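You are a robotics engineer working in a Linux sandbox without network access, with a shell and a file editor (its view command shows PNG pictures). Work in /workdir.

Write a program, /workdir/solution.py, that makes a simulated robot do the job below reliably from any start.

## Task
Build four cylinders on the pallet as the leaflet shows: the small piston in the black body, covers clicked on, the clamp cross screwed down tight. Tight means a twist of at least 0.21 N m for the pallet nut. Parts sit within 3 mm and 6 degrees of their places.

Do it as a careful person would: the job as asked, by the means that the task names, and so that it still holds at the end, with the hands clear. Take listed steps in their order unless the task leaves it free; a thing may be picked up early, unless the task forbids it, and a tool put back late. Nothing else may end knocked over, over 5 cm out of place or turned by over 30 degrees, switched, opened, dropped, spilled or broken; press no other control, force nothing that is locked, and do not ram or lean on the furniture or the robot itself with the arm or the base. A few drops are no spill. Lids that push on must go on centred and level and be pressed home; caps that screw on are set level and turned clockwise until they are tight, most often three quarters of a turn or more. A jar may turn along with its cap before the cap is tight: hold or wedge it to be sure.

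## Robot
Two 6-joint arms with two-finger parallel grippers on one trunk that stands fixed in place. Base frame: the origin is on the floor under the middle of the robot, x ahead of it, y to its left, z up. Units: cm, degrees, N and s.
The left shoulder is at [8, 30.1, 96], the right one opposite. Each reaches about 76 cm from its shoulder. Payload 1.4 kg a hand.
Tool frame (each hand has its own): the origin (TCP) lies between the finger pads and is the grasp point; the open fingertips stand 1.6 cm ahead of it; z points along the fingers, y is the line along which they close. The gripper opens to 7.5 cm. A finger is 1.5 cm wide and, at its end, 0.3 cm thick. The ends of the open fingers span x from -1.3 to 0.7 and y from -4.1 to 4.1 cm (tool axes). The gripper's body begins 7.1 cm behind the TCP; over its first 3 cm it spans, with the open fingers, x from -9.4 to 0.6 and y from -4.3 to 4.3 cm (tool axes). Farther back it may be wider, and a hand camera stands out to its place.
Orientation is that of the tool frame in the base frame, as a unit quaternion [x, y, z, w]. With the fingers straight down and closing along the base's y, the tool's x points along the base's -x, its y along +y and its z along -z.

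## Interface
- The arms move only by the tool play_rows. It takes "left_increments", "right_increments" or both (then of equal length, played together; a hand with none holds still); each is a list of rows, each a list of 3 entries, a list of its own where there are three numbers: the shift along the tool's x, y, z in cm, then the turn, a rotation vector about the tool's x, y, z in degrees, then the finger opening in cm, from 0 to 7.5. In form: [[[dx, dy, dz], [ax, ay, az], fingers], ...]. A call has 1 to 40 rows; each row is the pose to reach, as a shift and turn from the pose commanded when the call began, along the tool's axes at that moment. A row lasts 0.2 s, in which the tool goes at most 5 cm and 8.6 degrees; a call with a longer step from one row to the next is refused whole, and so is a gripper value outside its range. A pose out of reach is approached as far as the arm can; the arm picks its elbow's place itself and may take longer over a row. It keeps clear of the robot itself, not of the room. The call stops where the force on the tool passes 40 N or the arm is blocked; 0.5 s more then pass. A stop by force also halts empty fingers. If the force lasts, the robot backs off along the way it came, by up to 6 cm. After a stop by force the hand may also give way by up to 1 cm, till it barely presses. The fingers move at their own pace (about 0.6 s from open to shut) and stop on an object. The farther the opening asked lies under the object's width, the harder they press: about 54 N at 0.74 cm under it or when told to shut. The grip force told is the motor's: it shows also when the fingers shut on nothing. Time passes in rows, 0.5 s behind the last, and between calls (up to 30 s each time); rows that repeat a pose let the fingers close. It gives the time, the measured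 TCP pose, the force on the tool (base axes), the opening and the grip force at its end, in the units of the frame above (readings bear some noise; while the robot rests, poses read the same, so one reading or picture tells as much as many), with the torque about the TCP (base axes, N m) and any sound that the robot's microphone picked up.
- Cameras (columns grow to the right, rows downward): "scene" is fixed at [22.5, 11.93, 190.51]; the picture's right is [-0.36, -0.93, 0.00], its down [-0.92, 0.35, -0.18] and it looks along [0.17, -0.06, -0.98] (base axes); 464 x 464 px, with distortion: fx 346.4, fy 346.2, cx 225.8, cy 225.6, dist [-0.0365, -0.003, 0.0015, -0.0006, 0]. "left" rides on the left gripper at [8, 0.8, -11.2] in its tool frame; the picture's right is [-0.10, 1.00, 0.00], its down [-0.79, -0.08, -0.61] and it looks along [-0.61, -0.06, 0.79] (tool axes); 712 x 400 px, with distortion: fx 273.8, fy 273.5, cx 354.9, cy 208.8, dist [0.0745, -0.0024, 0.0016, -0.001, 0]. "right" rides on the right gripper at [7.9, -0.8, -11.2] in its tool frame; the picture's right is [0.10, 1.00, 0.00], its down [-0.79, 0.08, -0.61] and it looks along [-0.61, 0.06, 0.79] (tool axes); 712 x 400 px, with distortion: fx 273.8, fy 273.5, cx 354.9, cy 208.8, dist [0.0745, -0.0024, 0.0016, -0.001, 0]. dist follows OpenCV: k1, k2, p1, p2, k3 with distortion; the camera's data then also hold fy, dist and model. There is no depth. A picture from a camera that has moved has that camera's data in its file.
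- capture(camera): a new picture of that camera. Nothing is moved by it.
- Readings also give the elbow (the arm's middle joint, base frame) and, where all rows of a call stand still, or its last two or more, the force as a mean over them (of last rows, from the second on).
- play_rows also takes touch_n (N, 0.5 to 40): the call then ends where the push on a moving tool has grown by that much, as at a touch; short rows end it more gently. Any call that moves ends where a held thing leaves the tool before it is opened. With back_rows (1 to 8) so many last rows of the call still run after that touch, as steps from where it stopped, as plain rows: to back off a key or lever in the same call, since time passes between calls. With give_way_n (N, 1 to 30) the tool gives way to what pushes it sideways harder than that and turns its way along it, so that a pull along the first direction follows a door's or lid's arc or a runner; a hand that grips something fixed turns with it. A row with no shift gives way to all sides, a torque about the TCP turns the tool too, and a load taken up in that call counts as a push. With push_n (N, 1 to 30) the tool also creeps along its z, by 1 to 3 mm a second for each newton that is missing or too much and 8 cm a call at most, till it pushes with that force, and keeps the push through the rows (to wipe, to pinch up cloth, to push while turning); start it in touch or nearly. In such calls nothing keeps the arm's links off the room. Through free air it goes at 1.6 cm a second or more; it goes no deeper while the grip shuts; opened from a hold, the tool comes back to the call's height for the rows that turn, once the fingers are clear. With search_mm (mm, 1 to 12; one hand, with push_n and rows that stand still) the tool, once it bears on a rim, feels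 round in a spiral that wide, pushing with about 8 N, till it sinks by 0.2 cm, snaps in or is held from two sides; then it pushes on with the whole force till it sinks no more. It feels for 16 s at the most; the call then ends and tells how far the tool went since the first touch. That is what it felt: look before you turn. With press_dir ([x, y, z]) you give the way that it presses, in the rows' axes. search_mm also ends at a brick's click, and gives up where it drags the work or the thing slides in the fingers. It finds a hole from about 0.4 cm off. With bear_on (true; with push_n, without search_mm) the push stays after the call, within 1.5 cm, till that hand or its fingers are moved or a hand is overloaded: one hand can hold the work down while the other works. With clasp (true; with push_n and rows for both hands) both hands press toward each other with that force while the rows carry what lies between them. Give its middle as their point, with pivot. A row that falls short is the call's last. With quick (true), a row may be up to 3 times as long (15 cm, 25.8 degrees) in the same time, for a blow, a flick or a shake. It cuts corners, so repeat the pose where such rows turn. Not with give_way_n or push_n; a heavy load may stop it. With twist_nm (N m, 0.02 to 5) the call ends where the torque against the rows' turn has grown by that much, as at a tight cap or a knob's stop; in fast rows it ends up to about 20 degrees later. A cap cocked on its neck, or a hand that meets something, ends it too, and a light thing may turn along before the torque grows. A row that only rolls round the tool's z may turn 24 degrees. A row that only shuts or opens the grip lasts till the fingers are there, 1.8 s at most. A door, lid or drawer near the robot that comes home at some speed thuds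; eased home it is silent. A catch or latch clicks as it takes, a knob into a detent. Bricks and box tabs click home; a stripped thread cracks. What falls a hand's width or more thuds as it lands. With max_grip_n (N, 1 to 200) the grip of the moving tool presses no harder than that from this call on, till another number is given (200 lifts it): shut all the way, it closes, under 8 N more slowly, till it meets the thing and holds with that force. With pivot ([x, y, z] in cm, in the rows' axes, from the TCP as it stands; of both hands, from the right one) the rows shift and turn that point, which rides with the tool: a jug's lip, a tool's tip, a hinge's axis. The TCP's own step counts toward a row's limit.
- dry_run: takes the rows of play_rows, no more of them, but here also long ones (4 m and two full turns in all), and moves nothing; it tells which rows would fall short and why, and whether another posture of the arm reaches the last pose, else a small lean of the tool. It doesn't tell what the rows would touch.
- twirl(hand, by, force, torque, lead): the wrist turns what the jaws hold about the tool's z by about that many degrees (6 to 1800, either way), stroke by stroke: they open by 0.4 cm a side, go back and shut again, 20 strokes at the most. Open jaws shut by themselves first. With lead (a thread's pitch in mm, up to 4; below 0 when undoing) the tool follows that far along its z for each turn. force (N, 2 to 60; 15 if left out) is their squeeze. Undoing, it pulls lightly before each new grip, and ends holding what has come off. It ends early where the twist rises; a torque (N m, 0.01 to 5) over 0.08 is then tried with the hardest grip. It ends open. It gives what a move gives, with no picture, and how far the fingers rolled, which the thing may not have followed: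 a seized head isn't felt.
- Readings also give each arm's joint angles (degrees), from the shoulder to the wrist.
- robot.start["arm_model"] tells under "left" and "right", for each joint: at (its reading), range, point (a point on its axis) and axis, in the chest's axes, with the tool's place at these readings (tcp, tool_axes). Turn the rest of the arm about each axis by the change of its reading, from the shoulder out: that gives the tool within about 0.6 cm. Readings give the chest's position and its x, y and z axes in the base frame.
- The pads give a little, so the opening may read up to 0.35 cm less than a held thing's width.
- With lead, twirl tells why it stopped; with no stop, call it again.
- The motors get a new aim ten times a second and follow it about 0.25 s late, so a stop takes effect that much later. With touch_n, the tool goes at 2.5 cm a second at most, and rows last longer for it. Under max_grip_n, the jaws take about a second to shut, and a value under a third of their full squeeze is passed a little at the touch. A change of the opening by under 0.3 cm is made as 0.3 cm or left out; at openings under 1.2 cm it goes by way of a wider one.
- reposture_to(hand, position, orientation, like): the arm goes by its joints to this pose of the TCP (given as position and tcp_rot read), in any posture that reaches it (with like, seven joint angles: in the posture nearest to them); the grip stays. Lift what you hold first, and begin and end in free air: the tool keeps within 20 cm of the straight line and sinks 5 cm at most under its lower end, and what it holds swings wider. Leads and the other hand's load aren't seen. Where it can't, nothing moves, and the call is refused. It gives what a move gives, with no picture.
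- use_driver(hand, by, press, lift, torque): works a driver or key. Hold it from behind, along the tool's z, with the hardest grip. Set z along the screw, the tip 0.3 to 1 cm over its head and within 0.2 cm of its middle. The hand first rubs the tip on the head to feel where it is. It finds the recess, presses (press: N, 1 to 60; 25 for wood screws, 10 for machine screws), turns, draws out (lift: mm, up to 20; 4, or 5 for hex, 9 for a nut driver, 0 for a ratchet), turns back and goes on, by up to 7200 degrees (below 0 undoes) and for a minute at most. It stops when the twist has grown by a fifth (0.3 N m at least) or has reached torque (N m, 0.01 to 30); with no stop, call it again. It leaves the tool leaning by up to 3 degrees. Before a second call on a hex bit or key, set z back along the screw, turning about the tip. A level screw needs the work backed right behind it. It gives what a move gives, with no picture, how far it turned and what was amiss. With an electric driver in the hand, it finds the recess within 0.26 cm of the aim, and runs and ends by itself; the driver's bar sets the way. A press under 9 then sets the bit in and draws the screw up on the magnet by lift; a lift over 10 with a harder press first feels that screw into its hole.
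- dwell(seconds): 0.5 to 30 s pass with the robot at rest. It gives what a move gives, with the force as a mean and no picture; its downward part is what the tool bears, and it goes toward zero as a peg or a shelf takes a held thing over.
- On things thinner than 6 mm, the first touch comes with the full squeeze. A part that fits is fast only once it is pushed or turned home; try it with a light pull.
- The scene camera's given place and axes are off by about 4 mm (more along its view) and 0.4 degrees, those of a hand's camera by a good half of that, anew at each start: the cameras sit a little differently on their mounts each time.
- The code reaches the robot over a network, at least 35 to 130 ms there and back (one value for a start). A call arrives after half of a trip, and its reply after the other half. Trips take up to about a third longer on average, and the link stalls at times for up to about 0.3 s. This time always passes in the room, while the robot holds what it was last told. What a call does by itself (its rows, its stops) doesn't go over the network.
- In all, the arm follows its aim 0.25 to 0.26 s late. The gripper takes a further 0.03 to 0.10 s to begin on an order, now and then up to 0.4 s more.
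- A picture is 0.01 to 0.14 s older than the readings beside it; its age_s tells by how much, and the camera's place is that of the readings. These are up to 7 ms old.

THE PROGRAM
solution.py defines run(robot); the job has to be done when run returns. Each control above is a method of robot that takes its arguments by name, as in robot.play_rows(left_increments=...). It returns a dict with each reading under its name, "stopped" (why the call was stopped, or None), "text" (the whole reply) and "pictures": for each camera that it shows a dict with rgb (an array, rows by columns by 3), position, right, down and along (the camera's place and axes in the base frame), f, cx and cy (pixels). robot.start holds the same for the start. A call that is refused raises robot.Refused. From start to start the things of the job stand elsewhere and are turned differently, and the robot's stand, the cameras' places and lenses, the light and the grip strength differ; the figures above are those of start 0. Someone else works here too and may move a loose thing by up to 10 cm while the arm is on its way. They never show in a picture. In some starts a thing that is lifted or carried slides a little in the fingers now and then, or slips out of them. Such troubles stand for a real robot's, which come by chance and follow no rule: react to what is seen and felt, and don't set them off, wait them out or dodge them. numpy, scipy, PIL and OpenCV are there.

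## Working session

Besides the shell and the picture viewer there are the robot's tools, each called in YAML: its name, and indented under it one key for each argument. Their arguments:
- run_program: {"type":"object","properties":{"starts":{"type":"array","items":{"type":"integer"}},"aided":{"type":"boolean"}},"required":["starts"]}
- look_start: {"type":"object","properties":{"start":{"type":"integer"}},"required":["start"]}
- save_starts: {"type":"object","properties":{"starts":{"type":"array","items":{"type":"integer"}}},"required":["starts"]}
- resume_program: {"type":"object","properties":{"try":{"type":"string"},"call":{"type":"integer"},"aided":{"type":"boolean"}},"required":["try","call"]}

Start 0 reads:
t: 0.0
left_position: [34.36, 31.02, 97.68]
left_tcp_rot: [0.0, 1.0, 0.002, -0.001]
left_contact_force: [-0.2, -0.4, -0.5]
left_wrist_torque: [-0.02, -0.03, 0.03]
left_gripper_width: 7.5
left_grasp_force: 0.1
left_joint angles: [-1.7, 12.2, 0.0, 91.8, 76.1, 90.2, -1.7]
left_elbow: [13.6, 30.19, 121.79]
right_position: [29.62, -40.36, 97.47]
right_tcp_rot: [0.002, 1.0, -0.005, -0.001]
right_contact_force: [-0.2, 0.5, 0.0]
right_wrist_torque: [-0.02, -0.01, -0.01]
right_gripper_width: 7.5
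right_grasp_force: 0.2
right_joint angles: [-19.9, 5.8, 0.0, 99.8, 74.4, 90.6, -19.8]
right_elbow: [10.39, -31.6, 122.3]
chest position: [-0.02, -0.01, 95.99]
chest axes: [[1.0, -0.0004, 0.0], [0.0004, 1.0, 0.0], [0.0, 0.0, 1.0]]
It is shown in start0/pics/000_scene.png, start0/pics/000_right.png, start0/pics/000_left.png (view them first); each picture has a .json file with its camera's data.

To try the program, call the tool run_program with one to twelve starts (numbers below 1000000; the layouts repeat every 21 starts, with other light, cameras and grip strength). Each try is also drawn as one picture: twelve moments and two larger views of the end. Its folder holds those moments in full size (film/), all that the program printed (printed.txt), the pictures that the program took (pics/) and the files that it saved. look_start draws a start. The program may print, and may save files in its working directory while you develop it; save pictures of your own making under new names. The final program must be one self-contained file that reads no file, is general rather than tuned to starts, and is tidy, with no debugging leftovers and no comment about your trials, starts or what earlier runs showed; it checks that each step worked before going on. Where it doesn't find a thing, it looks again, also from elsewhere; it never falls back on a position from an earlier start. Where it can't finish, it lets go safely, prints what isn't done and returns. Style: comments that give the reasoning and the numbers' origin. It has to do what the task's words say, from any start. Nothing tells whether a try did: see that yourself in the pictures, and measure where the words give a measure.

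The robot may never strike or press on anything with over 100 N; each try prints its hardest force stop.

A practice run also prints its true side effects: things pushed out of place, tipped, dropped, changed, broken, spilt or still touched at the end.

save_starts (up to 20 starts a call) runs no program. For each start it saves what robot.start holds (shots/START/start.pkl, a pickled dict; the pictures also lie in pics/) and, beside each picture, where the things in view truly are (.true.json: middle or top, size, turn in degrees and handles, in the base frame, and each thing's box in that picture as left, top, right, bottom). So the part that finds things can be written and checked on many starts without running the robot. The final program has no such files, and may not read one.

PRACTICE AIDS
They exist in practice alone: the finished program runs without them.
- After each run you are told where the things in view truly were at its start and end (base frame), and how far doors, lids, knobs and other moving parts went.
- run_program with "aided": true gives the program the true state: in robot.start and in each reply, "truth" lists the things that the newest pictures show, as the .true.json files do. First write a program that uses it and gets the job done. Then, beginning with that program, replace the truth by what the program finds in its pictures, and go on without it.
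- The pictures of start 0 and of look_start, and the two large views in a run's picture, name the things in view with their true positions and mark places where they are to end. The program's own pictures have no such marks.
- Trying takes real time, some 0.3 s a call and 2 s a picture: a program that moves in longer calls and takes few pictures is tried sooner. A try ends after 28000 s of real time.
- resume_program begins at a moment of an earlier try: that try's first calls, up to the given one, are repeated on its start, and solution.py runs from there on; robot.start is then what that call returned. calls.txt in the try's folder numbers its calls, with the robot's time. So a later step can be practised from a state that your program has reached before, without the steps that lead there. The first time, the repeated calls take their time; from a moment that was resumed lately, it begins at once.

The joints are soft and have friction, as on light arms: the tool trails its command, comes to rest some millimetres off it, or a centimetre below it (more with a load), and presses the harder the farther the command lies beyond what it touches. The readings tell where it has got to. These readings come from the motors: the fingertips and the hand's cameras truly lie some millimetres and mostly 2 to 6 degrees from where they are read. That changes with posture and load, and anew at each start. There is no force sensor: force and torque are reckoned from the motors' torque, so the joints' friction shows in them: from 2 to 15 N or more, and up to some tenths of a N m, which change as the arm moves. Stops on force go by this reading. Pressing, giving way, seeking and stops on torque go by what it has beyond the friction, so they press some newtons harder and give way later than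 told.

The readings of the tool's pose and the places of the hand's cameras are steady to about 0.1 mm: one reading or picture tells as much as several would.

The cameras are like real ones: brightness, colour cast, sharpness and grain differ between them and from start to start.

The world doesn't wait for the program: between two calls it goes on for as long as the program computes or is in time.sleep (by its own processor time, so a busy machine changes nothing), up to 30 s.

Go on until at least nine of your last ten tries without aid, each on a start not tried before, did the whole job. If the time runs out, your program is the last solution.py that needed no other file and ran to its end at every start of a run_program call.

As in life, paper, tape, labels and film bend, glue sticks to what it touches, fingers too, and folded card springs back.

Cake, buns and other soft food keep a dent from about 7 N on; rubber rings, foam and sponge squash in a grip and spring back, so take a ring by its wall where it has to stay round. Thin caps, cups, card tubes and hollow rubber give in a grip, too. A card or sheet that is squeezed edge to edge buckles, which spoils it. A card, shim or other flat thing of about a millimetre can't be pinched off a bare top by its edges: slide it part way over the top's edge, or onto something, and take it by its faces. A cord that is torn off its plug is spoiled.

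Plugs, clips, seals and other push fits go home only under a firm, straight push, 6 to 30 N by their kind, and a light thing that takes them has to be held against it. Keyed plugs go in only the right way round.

```bash
cd /workdir; ls -laR . | head -50; cat start0/pics/*.json; nproc; free -g; python3 -c "import cv2, scipy, numpy; print(cv2.__version__, scipy.__version__, numpy.__version__)"
```

```text
.:
total 16
drwxr-xr-x  4 agent agent 4096 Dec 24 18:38 .
drwxr-xr-x 22 root  root  4096 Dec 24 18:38 ..
drwxr-xr-x  2 agent agent 4096 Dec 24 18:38 pics
drwxr-xr-x  3 agent agent 4096 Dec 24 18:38 start0

./pics:
total 8
drwxr-xr-x 2 agent agent 4096 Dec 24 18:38 .
drwxr-xr-x 4 agent agent 4096 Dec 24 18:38 ..

./start0:
total 12
drwxr-xr-x 3 agent agent 4096 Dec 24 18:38 .
drwxr-xr-x 4 agent agent 4096 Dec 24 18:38 ..
drwxr-xr-x 2 agent agent 4096 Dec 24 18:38 pics

./start0/pics:
total 1132
drwxr-xr-x 2 agent agent   4096 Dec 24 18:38 .
drwxr-xr-x 3 agent agent   4096 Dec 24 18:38 ..
-rw-r--r-- 1 agent agent    275 Jan  1  1970 000_left.json
-rw-r--r-- 1 agent agent 439986 Jan  1  1970 000_left.png
-rw-r--r-- 1 agent agent    275 Jan  1  1970 000_right.json
-rw-r--r-- 1 agent agent 406798 Jan  1  1970 000_right.png
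-rw-r--r-- 1 agent agent    274 Jan  1  1970 000_scene.json
-rw-r--r-- 1 agent agent 286692 Jan  1  1970 000_scene.png
{"position": [26.46, 31.65, 108.98], "right": [0.0976, 0.9952, 0.0036], "down": [0.7874, -0.0794, 0.6114], "along": [0.6088, -0.0569, -0.7913], "f": 273.8, "cx": 354.9, "cy": 208.8, "fy": 273.5, "dist": [0.0745, -0.0024, 0.0016, -0.001, 0], "model": "radial", "age_s": 0.016}{"position": [21.72, -41.0, 108.66], "right": [-0.0946, 0.9954, -0.0093], "down": [0.7883, 0.0805, 0.6101], "along": [0.6081, 0.0504, -0.7923], "f": 273.8, "cx": 354.9, "cy": 208.8, "fy": 273.5, "dist": [0.0745, -0.0024, 0.0016, -0.001, 0], "model": "radial", "age_s": 0.017}{"position": [22.5, 11.93, 190.51], "right": [-0.3587, -0.9335, 0.0], "down": [-0.9187, 0.353, -0.1773], "along": [0.1655, -0.0636, -0.9842], "f": 346.4, "cx": 225.8, "cy": 225.6, "fy": 346.2, "dist": [-0.0365, -0.003, 0.0015, -0.0006, 0], "model": "radial", "age_s": 0.108}2
               total        used        free      shared  buff/cache   available
Mem:               3           0           3           0           0           3
Swap:              0           0           0
4.12.0 1.16.1 2.3.5
```

View /workdir/start0/pics/000_scene.png

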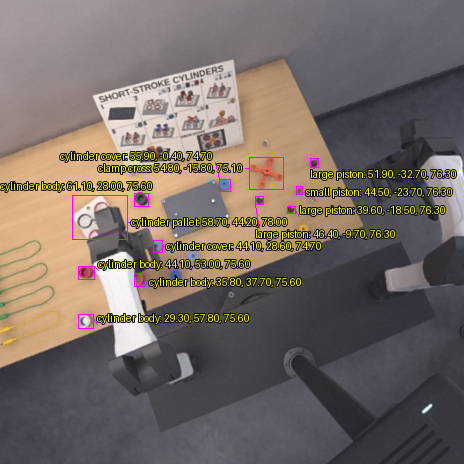

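View /workdir/start0/pics/000_right.png

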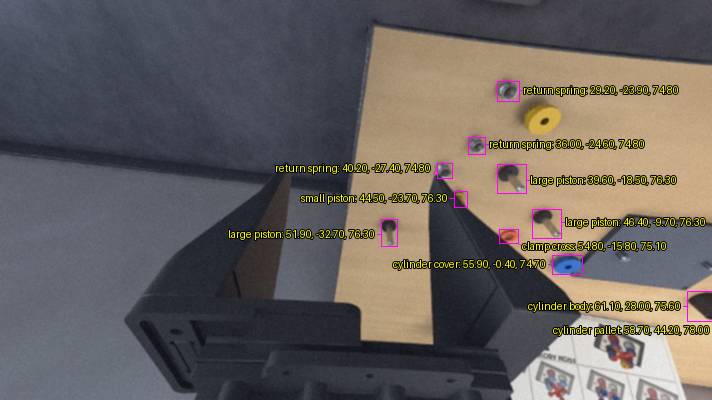

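View /workdir/start0/pics/000_left.png

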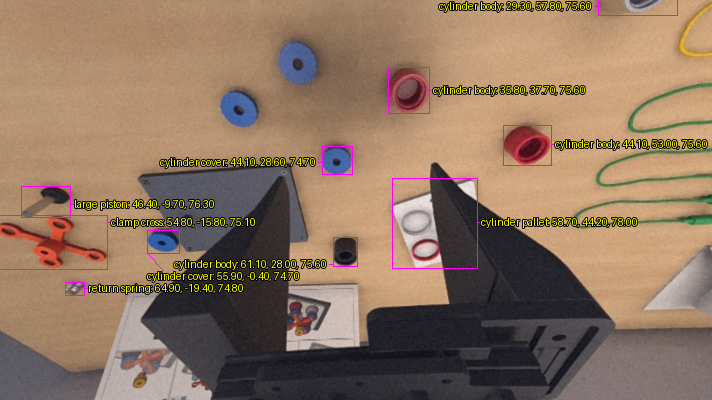

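save_starts:
  starts: [0,1,2,3,4,5,6,7,8,9,10,11,12,13,14,15,16,17,18,19]

```text
shots/0: start.pkl, pics/000_scene.true.json, pics/000_right.true.json, pics/000_left.true.json
shots/1: start.pkl, pics/000_scene.true.json, pics/000_right.true.json, pics/000_left.true.json
shots/2: start.pkl, pics/000_scene.true.json, pics/000_right.true.json, pics/000_left.true.json
shots/3: start.pkl, pics/000_scene.true.json, pics/000_right.true.json, pics/000_left.true.json
shots/4: start.pkl, pics/000_scene.true.json, pics/000_right.true.json, pics/000_left.true.json
shots/5: start.pkl, pics/000_scene.true.json, pics/000_right.true.json, pics/000_left.true.json
shots/6: start.pkl, pics/000_scene.true.json, pics/000_right.true.json, pics/000_left.true.json
shots/7: start.pkl, pics/000_scene.true.json, pics/000_right.true.json, pics/000_left.true.json
shots/8: start.pkl, pics/000_scene.true.json, pics/000_right.true.json, pics/000_left.true.json
shots/9: start.pkl, pics/000_scene.true.json, pics/000_right.true.json, pics/000_left.true.json
shots/10: start.pkl, pics/000_scene.true.json, pics/000_right.true.json, pics/000_left.true.json
shots/11: start.pkl, pics/000_scene.true.json, pics/000_right.true.json, pics/000_left.true.json
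shots/12: start.pkl, pics/000_scene.true.json, pics/000_right.true.json, pics/000_left.true.json
shots/13: start.pkl, pics/000_scene.true.json, pics/000_right.true.json, pics/000_left.true.json
shots/14: start.pkl, pics/000_scene.true.json, pics/000_right.true.json, pics/000_left.true.json
shots/15: start.pkl, pics/000_scene.true.json, pics/000_right.true.json, pics/000_left.true.json
shots/16: start.pkl, pics/000_scene.true.json, pics/000_right.true.json, pics/000_left.true.json
shots/17: start.pkl, pics/000_scene.true.json, pics/000_right.true.json, pics/000_left.true.json
shots/18: start.pkl, pics/000_scene.true.json, pics/000_right.true.json, pics/000_left.true.json
shots/19: start.pkl, pics/000_scene.true.json, pics/000_right.true.json, pics/000_left.true.json
```

```bash
cd /workdir; ls -R shots/0; for f in shots/0/pics/*.true.json; do echo $f; cat $f; echo; done; python3 -c "
import pickle
s=pickle.load(open('shots/0/start.pkl','rb'))
for k,v in s.items():
    if k=='pictures':
        for c,p in v.items():
            print(c,{a:(b.shape if hasattr(b,'shape') else b) for a,b in p.items()})
    else: print(k,repr(v))
"
```

```text
shots/0:
pics
start.pkl

shots/0/pics:
000_left.json
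000_left.png
000_left.true.json
000_right.json
000_right.png
000_right.true.json
000_scene.json
000_scene.png
000_scene.true.json
shots/0/pics/000_left.true.json
{"time_s": 0.0, "things": [{"name": "cylinder pallet", "centre": [58.7, 44.2, 78.0], "size": [15.8, 12.4, 8.1], "yaw": 17.0, "tilt": 0, "foot_top_z": [74.0, 82.1], "box": [392, 178, 477, 268]}, {"name": "cylinder body", "centre": [35.8, 37.7, 75.6], "size": [4.0, 4.0, 3.2], "yaw": -153.0, "tilt": 0, "foot_top_z": [74.0, 77.2], "box": [388, 67, 429, 113]}, {"name": "large piston", "centre": [51.9, -32.7, 76.3], "size": [2.5, 2.5, 4.6], "yaw": -146.0, "tilt": 0, "foot_top_z": [74.0, 78.6]}, {"name": "return spring", "centre": [36.0, -24.6, 74.8], "size": [1.6, 1.6, 1.6], "yaw": -107.0, "tilt": 0, "foot_top_z": [74.0, 75.6]}, {"name": "cylinder body", "centre": [61.1, 28.0, 75.6], "size": [4.0, 4.0, 3.2], "yaw": -14.0, "tilt": 0, "foot_top_z": [74.0, 77.2], "box": [333, 237, 357, 266]}, {"name": "small piston", "centre": [44.5, -23.7, 76.3], "size": [1.9, 1.9, 4.6], "yaw": 100.0, "tilt": 0, "foot_top_z": [74.0, 78.6]}, {"name": "return spring", "centre": [64.9, -19.4, 74.8], "size": [1.6, 1.6, 1.6], "yaw": -88.0, "tilt": 0, "foot_top_z": [74.0, 75.6], "box": [65, 282, 84, 295]}, {"name": "cylinder body", "centre": [29.3, 57.8, 75.6], "size": [4.0, 4.0, 3.2], "yaw": -97.0, "tilt": 0, "foot_top_z": [74.0, 77.2], "box": [598, -16, 677, 15]}, {"name": "large piston", "centre": [46.4, -9.7, 76.3], "size": [2.5, 2.5, 4.6], "yaw": -125.0, "tilt": 0, "foot_top_z": [74.0, 78.6], "box": [21, 186, 70, 217]}, {"name": "return spring", "centre": [40.2, -27.4, 74.8], "size": [1.6, 1.6, 1.6], "yaw": 115.0, "tilt": 0, "foot_top_z": [74.0, 75.6]}, {"name": "cylinder body", "centre": [44.1, 53.0, 75.6], "size": [4.0, 4.0, 3.2], "yaw":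 -168.0, "tilt": 0, "foot_top_z": [74.0, 77.2], "box": [503, 125, 551, 165]}, {"name": "large piston", "centre": [39.6, -18.5, 76.3], "size": [2.5, 2.5, 4.6], "yaw": 65.0, "tilt": 0, "foot_top_z": [74.0, 78.6]}, {"name": "return spring", "centre": [29.2, -23.9, 74.8], "size": [1.6, 1.6, 1.6], "yaw": 2.0, "tilt": 0, "foot_top_z": [74.0, 75.6]}, {"name": "clamp cross", "centre": [54.8, -15.8, 75.1], "size": [9.4, 9.4, 2.2], "yaw": -177.0, "tilt": 0, "foot_top_z": [74.0, 76.2], "box": [-5, 215, 107, 269]}, {"name": "cylinder cover", "centre": [44.1, 28.6, 74.7], "size": [4.0, 4.0, 1.4], "yaw": 111.0, "tilt": 0, "foot_top_z": [74.0, 75.4], "box": [322, 146, 352, 174]}, {"name": "cylinder cover", "centre": [55.9, -0.4, 74.7], "size": [4.0, 4.0, 1.4], "yaw": 9.0, "tilt": 0, "foot_top_z": [74.0, 75.4], "box": [147, 230, 179, 253]}]}
shots/0/pics/000_right.true.json
{"time_s": 0.0, "things": [{"name": "cylinder pallet", "centre": [58.7, 44.2, 78.0], "size": [15.8, 12.4, 8.1], "yaw": 17.0, "tilt": 0, "foot_top_z": [74.0, 82.1], "box": [736, 304, 766, 330]}, {"name": "cylinder body", "centre": [35.8, 37.7, 75.6], "size": [4.0, 4.0, 3.2], "yaw": -153.0, "tilt": 0, "foot_top_z": [74.0, 77.2]}, {"name": "large piston", "centre": [51.9, -32.7, 76.3], "size": [2.5, 2.5, 4.6], "yaw": -146.0, "tilt": 0, "foot_top_z": [74.0, 78.6], "box": [381, 219, 397, 246]}, {"name": "return spring", "centre": [36.0, -24.6, 74.8], "size": [1.6, 1.6, 1.6], "yaw": -107.0, "tilt": 0, "foot_top_z": [74.0, 75.6], "box": [468, 137, 485, 154]}, {"name": "cylinder body", "centre": [61.1, 28.0, 75.6], "size": [4.0, 4.0, 3.2], "yaw": -14.0, "tilt": 0, "foot_top_z": [74.0, 77.2], "box": [687, 291, 740, 321]}, {"name": "small piston", "centre": [44.5, -23.7, 76.3], "size": [1.9, 1.9, 4.6], "yaw": 100.0, "tilt": 0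, "foot_top_z": [74.0, 78.6], "box": [454, 191, 467, 207]}, {"name": "return spring", "centre": [64.9, -19.4, 74.8], "size": [1.6, 1.6, 1.6], "yaw": -88.0, "tilt": 0, "foot_top_z": [74.0, 75.6]}, {"name": "cylinder body", "centre": [29.3, 57.8, 75.6], "size": [4.0, 4.0, 3.2], "yaw": -97.0, "tilt": 0, "foot_top_z": [74.0, 77.2]}, {"name": "large piston", "centre": [46.4, -9.7, 76.3], "size": [2.5, 2.5, 4.6], "yaw": -125.0, "tilt": 0, "foot_top_z": [74.0, 78.6], "box": [532, 209, 561, 238]}, {"name": "return spring", "centre": [40.2, -27.4, 74.8], "size": [1.6, 1.6, 1.6], "yaw": 115.0, "tilt": 0, "foot_top_z": [74.0, 75.6], "box": [437, 163, 452, 178]}, {"name": "cylinder body", "centre": [44.1, 53.0, 75.6], "size": [4.0, 4.0, 3.2], "yaw": -168.0, "tilt": 0, "foot_top_z": [74.0, 77.2]}, {"name": "large piston", "centre": [39.6, -18.5, 76.3], "size": [2.5, 2.5, 4.6], "yaw": 65.0, "tilt": 0, "foot_top_z": [74.0, 78.6], "box": [497, 164, 526, 193]}, {"name": "return spring", "centre": [29.2, -23.9, 74.8], "size": [1.6, 1.6, 1.6], "yaw": 2.0, "tilt": 0, "foot_top_z": [74.0, 75.6], "box": [497, 81, 519, 101]}, {"name": "clamp cross", "centre": [54.8, -15.8, 75.1], "size": [9.4, 9.4, 2.2], "yaw": -177.0, "tilt": 0, "foot_top_z": [74.0, 76.2], "box": [499, 229, 518, 243]}, {"name": "cylinder cover", "centre": [44.1, 28.6, 74.7], "size": [4.0, 4.0, 1.4], "yaw": 111.0, "tilt": 0, "foot_top_z": [74.0, 75.4]}, {"name": "cylinder cover", "centre": [55.9, -0.4, 74.7], "size": [4.0, 4.0, 1.4], "yaw": 9.0, "tilt": 0, "foot_top_z": [74.0, 75.4], "box": [552, 255, 582, 274]}]}
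shots/0/pics/000_scene.true.json
{"time_s": 0.0, "things": [{"name": "cylinder pallet", "centre": [58.7, 44.2, 78.0], "size": [15.8, 12.4, 8.1], "yaw": 17.0, "tilt": 0, "foot_top_z": [74.0, 82.1], "box": [72, 195, 127, 239]}, {"name": "cylinder body", "centre": [35.8, 37.7, 75.6], "size": [4.0, 4.0, 3.2], "yaw": -153.0, "tilt": 0, "foot_top_z": [74.0, 77.2], "box": [134, 273, 145, 286]}, {"name": "large piston", "centre": [51.9, -32.7, 76.3], "size": [2.5, 2.5, 4.6], "yaw": -146.0, "tilt": 0, "foot_top_z": [74.0, 78.6], "box": [310, 158, 318, 167]}, {"name": "return spring", "centre": [36.0, -24.6, 74.8], "size": [1.6, 1.6, 1.6], "yaw": -107.0, "tilt": 0, "foot_top_z": [74.0, 75.6]}, {"name": "cylinder body", "centre": [61.1, 28.0, 75.6], "size": [4.0, 4.0, 3.2], "yaw": -14.0, "tilt": 0, "foot_top_z": [74.0, 77.2], "box": [134, 193, 148, 206]}, {"name": "small piston", "centre": [44.5, -23.7, 76.3], "size": [1.9, 1.9, 4.6], "yaw": 100.0, "tilt": 0, "foot_top_z": [74.0, 78.6], "box": [296, 186, 302, 194]}, {"name": "return spring", "centre": [64.9, -19.4, 74.8], "size": [1.6, 1.6, 1.6], "yaw": -88.0, "tilt": 0, "foot_top_z": [74.0, 75.6]}, {"name": "cylinder body", "centre": [29.3, 57.8, 75.6], "size": [4.0, 4.0, 3.2], "yaw": -97.0, "tilt": 0, "foot_top_z": [74.0, 77.2], "box": [78, 314, 93, 328]}, {"name": "large piston", "centre": [46.4, -9.7, 76.3], "size": [2.5, 2.5, 4.6], "yaw": -125.0, "tilt": 0, "foot_top_z": [74.0, 78.6], "box": [255, 196, 263, 204]}, {"name": "return spring", "centre": [40.2, -27.4, 74.8], "size": [1.6, 1.6, 1.6], "yaw": 115.0, "tilt": 0, "foot_top_z": [74.0, 75.6]}, {"name": "cylinder body", "centre": [44.1, 53.0, 75.6], "size": [4.0, 4.0, 3.2], "yaw": -168.0, "tilt": 0, "foot_top_z": [74.0, 77.2], "box": [78, 266, 94, 279]}, {"name": "large piston",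 "centre": [39.6, -18.5, 76.3], "size": [2.5, 2.5, 4.6], "yaw": 65.0, "tilt": 0, "foot_top_z": [74.0, 78.6], "box": [287, 206, 295, 213]}, {"name": "return spring", "centre": [29.2, -23.9, 74.8], "size": [1.6, 1.6, 1.6], "yaw": 2.0, "tilt": 0, "foot_top_z": [74.0, 75.6]}, {"name": "clamp cross", "centre": [54.8, -15.8, 75.1], "size": [9.4, 9.4, 2.2], "yaw": -177.0, "tilt": 0, "foot_top_z": [74.0, 76.2], "box": [249, 157, 283, 189]}, {"name": "cylinder cover", "centre": [44.1, 28.6, 74.7], "size": [4.0, 4.0, 1.4], "yaw": 111.0, "tilt": 0, "foot_top_z": [74.0, 75.4], "box": [153, 240, 162, 252]}, {"name": "cylinder cover", "centre": [55.9, -0.4, 74.7], "size": [4.0, 4.0, 1.4], "yaw": 9.0, "tilt": 0, "foot_top_z": [74.0, 75.4], "box": [219, 179, 230, 191]}]}
stopped None
text 't: 0.0\nleft_position: [34.36, 31.02, 97.68]\nleft_tcp_rot: [0.0, 1.0, 0.002, -0.001]\nleft_contact_force: [-0.2, -0.4, -0.5]\nleft_wrist_torque: [-0.02, -0.03, 0.03]\nleft_gripper_width: 7.5\nleft_grasp_force: 0.1\nleft_joint angles: [-1.7, 12.2, 0.0, 91.8, 76.1, 90.2, -1.7]\nleft_elbow: [13.6, 30.19, 121.79]\nright_position: [29.62, -40.36, 97.47]\nright_tcp_rot: [0.002, 1.0, -0.005, -0.001]\nright_contact_force: [-0.2, 0.5, 0.0]\nright_wrist_torque: [-0.02, -0.01, -0.01]\nright_gripper_width: 7.5\nright_grasp_force: 0.2\nright_joint angles: [-19.9, 5.8, 0.0, 99.8, 74.4, 90.6, -19.8]\nright_elbow: [10.39, -31.6, 122.3]\nchest position: [-0.02, -0.01, 95.99]\nchest axes: [[1.0, -0.0004, 0.0], [0.0004, 1.0, 0.0], [0.0, 0.0, 1.0]]'
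t 0.0
left_position [34.36, 31.02, 97.68]
left_tcp_rot [0.0, 1.0, 0.002, -0.001]
left_contact_force [-0.2, -0.4, -0.5]
left_wrist_torque [-0.02, -0.03, 0.03]
left_gripper_width 7.5
left_grasp_force 0.1
left_joint angles [-1.7, 12.2, 0.0, 91.8, 76.1, 90.2, -1.7]
left_elbow [13.6, 30.19, 121.79]
right_position [29.62, -40.36, 97.47]
right_tcp_rot [0.002, 1.0, -0.005, -0.001]
right_contact_force [-0.2, 0.5, 0.0]
right_wrist_torque [-0.02, -0.01, -0.01]
right_gripper_width 7.5
right_grasp_force 0.2
right_joint angles [-19.9, 5.8, 0.0, 99.8, 74.4, 90.6, -19.8]
right_elbow [10.39, -31.6, 122.3]
chest position [-0.02, -0.01, 95.99]
chest axes [[1.0, -0.0004, 0.0], [0.0004, 1.0, 0.0], [0.0, 0.0, 1.0]]
scene {'position': (3,), 'right': (3,), 'down': (3,), 'along': (3,), 'f': 346.4, 'cx': 225.8, 'cy': 225.6, 'fy': 346.2, 'dist': (5,), 'model': 'radial', 'age_s': 0.108, 'rgb': (464, 464, 3)}
right {'position': (3,), 'right': (3,), 'down': (3,), 'along': (3,), 'f': 273.8, 'cx': 354.9, 'cy': 208.8, 'fy': 273.5, 'dist': (5,), 'model': 'radial', 'age_s': 0.017, 'rgb': (400, 712, 3)}
left {'position': (3,), 'right': (3,), 'down': (3,), 'along': (3,), 'f': 273.8, 'cx': 354.9, 'cy': 208.8, 'fy': 273.5, 'dist': (5,), 'model': 'radial', 'age_s': 0.016, 'rgb': (400, 712, 3)}
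arm_model {'left': {'at': [-1.72, 12.2, 0.0, 91.8, 76.09, 90.21, -1.7], 'range': [[-148.0, 173.0], [-88.0, 118.0], [0.0, 0.0], [2.0, 175.0], [-88.0, 88.0], [2.0, 178.0], [-118.0, 118.0]], 'point': [[6.0, 30.0, -4.09], [8.0, 30.06, 0.0], [8.0, 30.06, 0.0], [13.57, 30.23, 25.8], [38.79, 30.98, 25.7], [42.72, 31.11, 18.29], [38.77, 31.0, 14.77]], 'axis': [[0.0, 0.0, -1.0], [-0.0301, 0.9995, 0.0], [0.0, 0.0, 0.0], [-0.0301, 0.9995, 0.0], [-0.0301, 0.9995, 0.0], [0.9995, 0.0301, -0.0016], [0.0017, -0.0036, 1.0]], 'slides': [False, False, False, False, False, False, False], 'tcp': [34.35, 31.04, 1.68], 'tool_axes': [[-1.0, -0.0005, 0.0017], [-0.0005, 1.0, 0.0036], [-0.0017, 0.0036, -1.0]]}, 'right': {'at': [-19.95, 5.78, 0.0, 99.77, 74.4, 90.59, -19.82], 'range': [[-148.0, 173.0], [-88.0, 118.0], [0.0, 0.0], [2.0, 175.0], [-88.0, 88.0], [2.0, 178.0], [-118.0, 118.0]], 'point': [[6.0, -30.0, -4.09], [7.88, -30.68, 0.0], [7.88, -30.68, 0.0], [10.38, -31.59, 26.27], [34.08, -40.19, 25.48], [37.8, -41.54, 18.08], [34.08, -40.23, 14.55]], 'axis': [[0.0, 0.0, 1.0], [0.3412, 0.94, 0.0], [0.0, 0.0, 0.0], [0.3412, 0.94, 0.0], [0.3412, 0.94, 0.0], [-0.94, 0.3412, -0.001], [-0.0025, -0.01, -0.9999]], 'slides': [False, False, False, False, False, False, False], 'tcp': [29.64, -40.35, 1.46], 'tool_axes': [[-1.0, 0.0022, 0.0025], [0.0022, 0.9999, -0.01], [-0.0025, -0.01, -0.9999]]}}
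```

```bash
cd /workdir; mkdir -p tmp; python3 -c "
import pickle,cv2,numpy as np
ims=[]
for i in range(20):
    s=pickle.load(open(f'shots/{i}/start.pkl','rb'))
    ims.append(s['pictures']['scene']['rgb'])
for k in range(2):
    rows=[np.hstack(ims[k*12+r*4:k*12+r*4+4]) for r in range(3) if len(ims[k*12+r*4:k*12+r*4+4])==4]
    cv2.imwrite(f'tmp/sc{k}.png',np.vstack(rows)[:,:,::-1])
cv2.imwrite('tmp/s0.png',cv2.resize(ims[0][50:350,50:350,::-1],None,fx=4,fy=4,interpolation=cv2.INTER_CUBIC))
"
```

```text
(no output)
```

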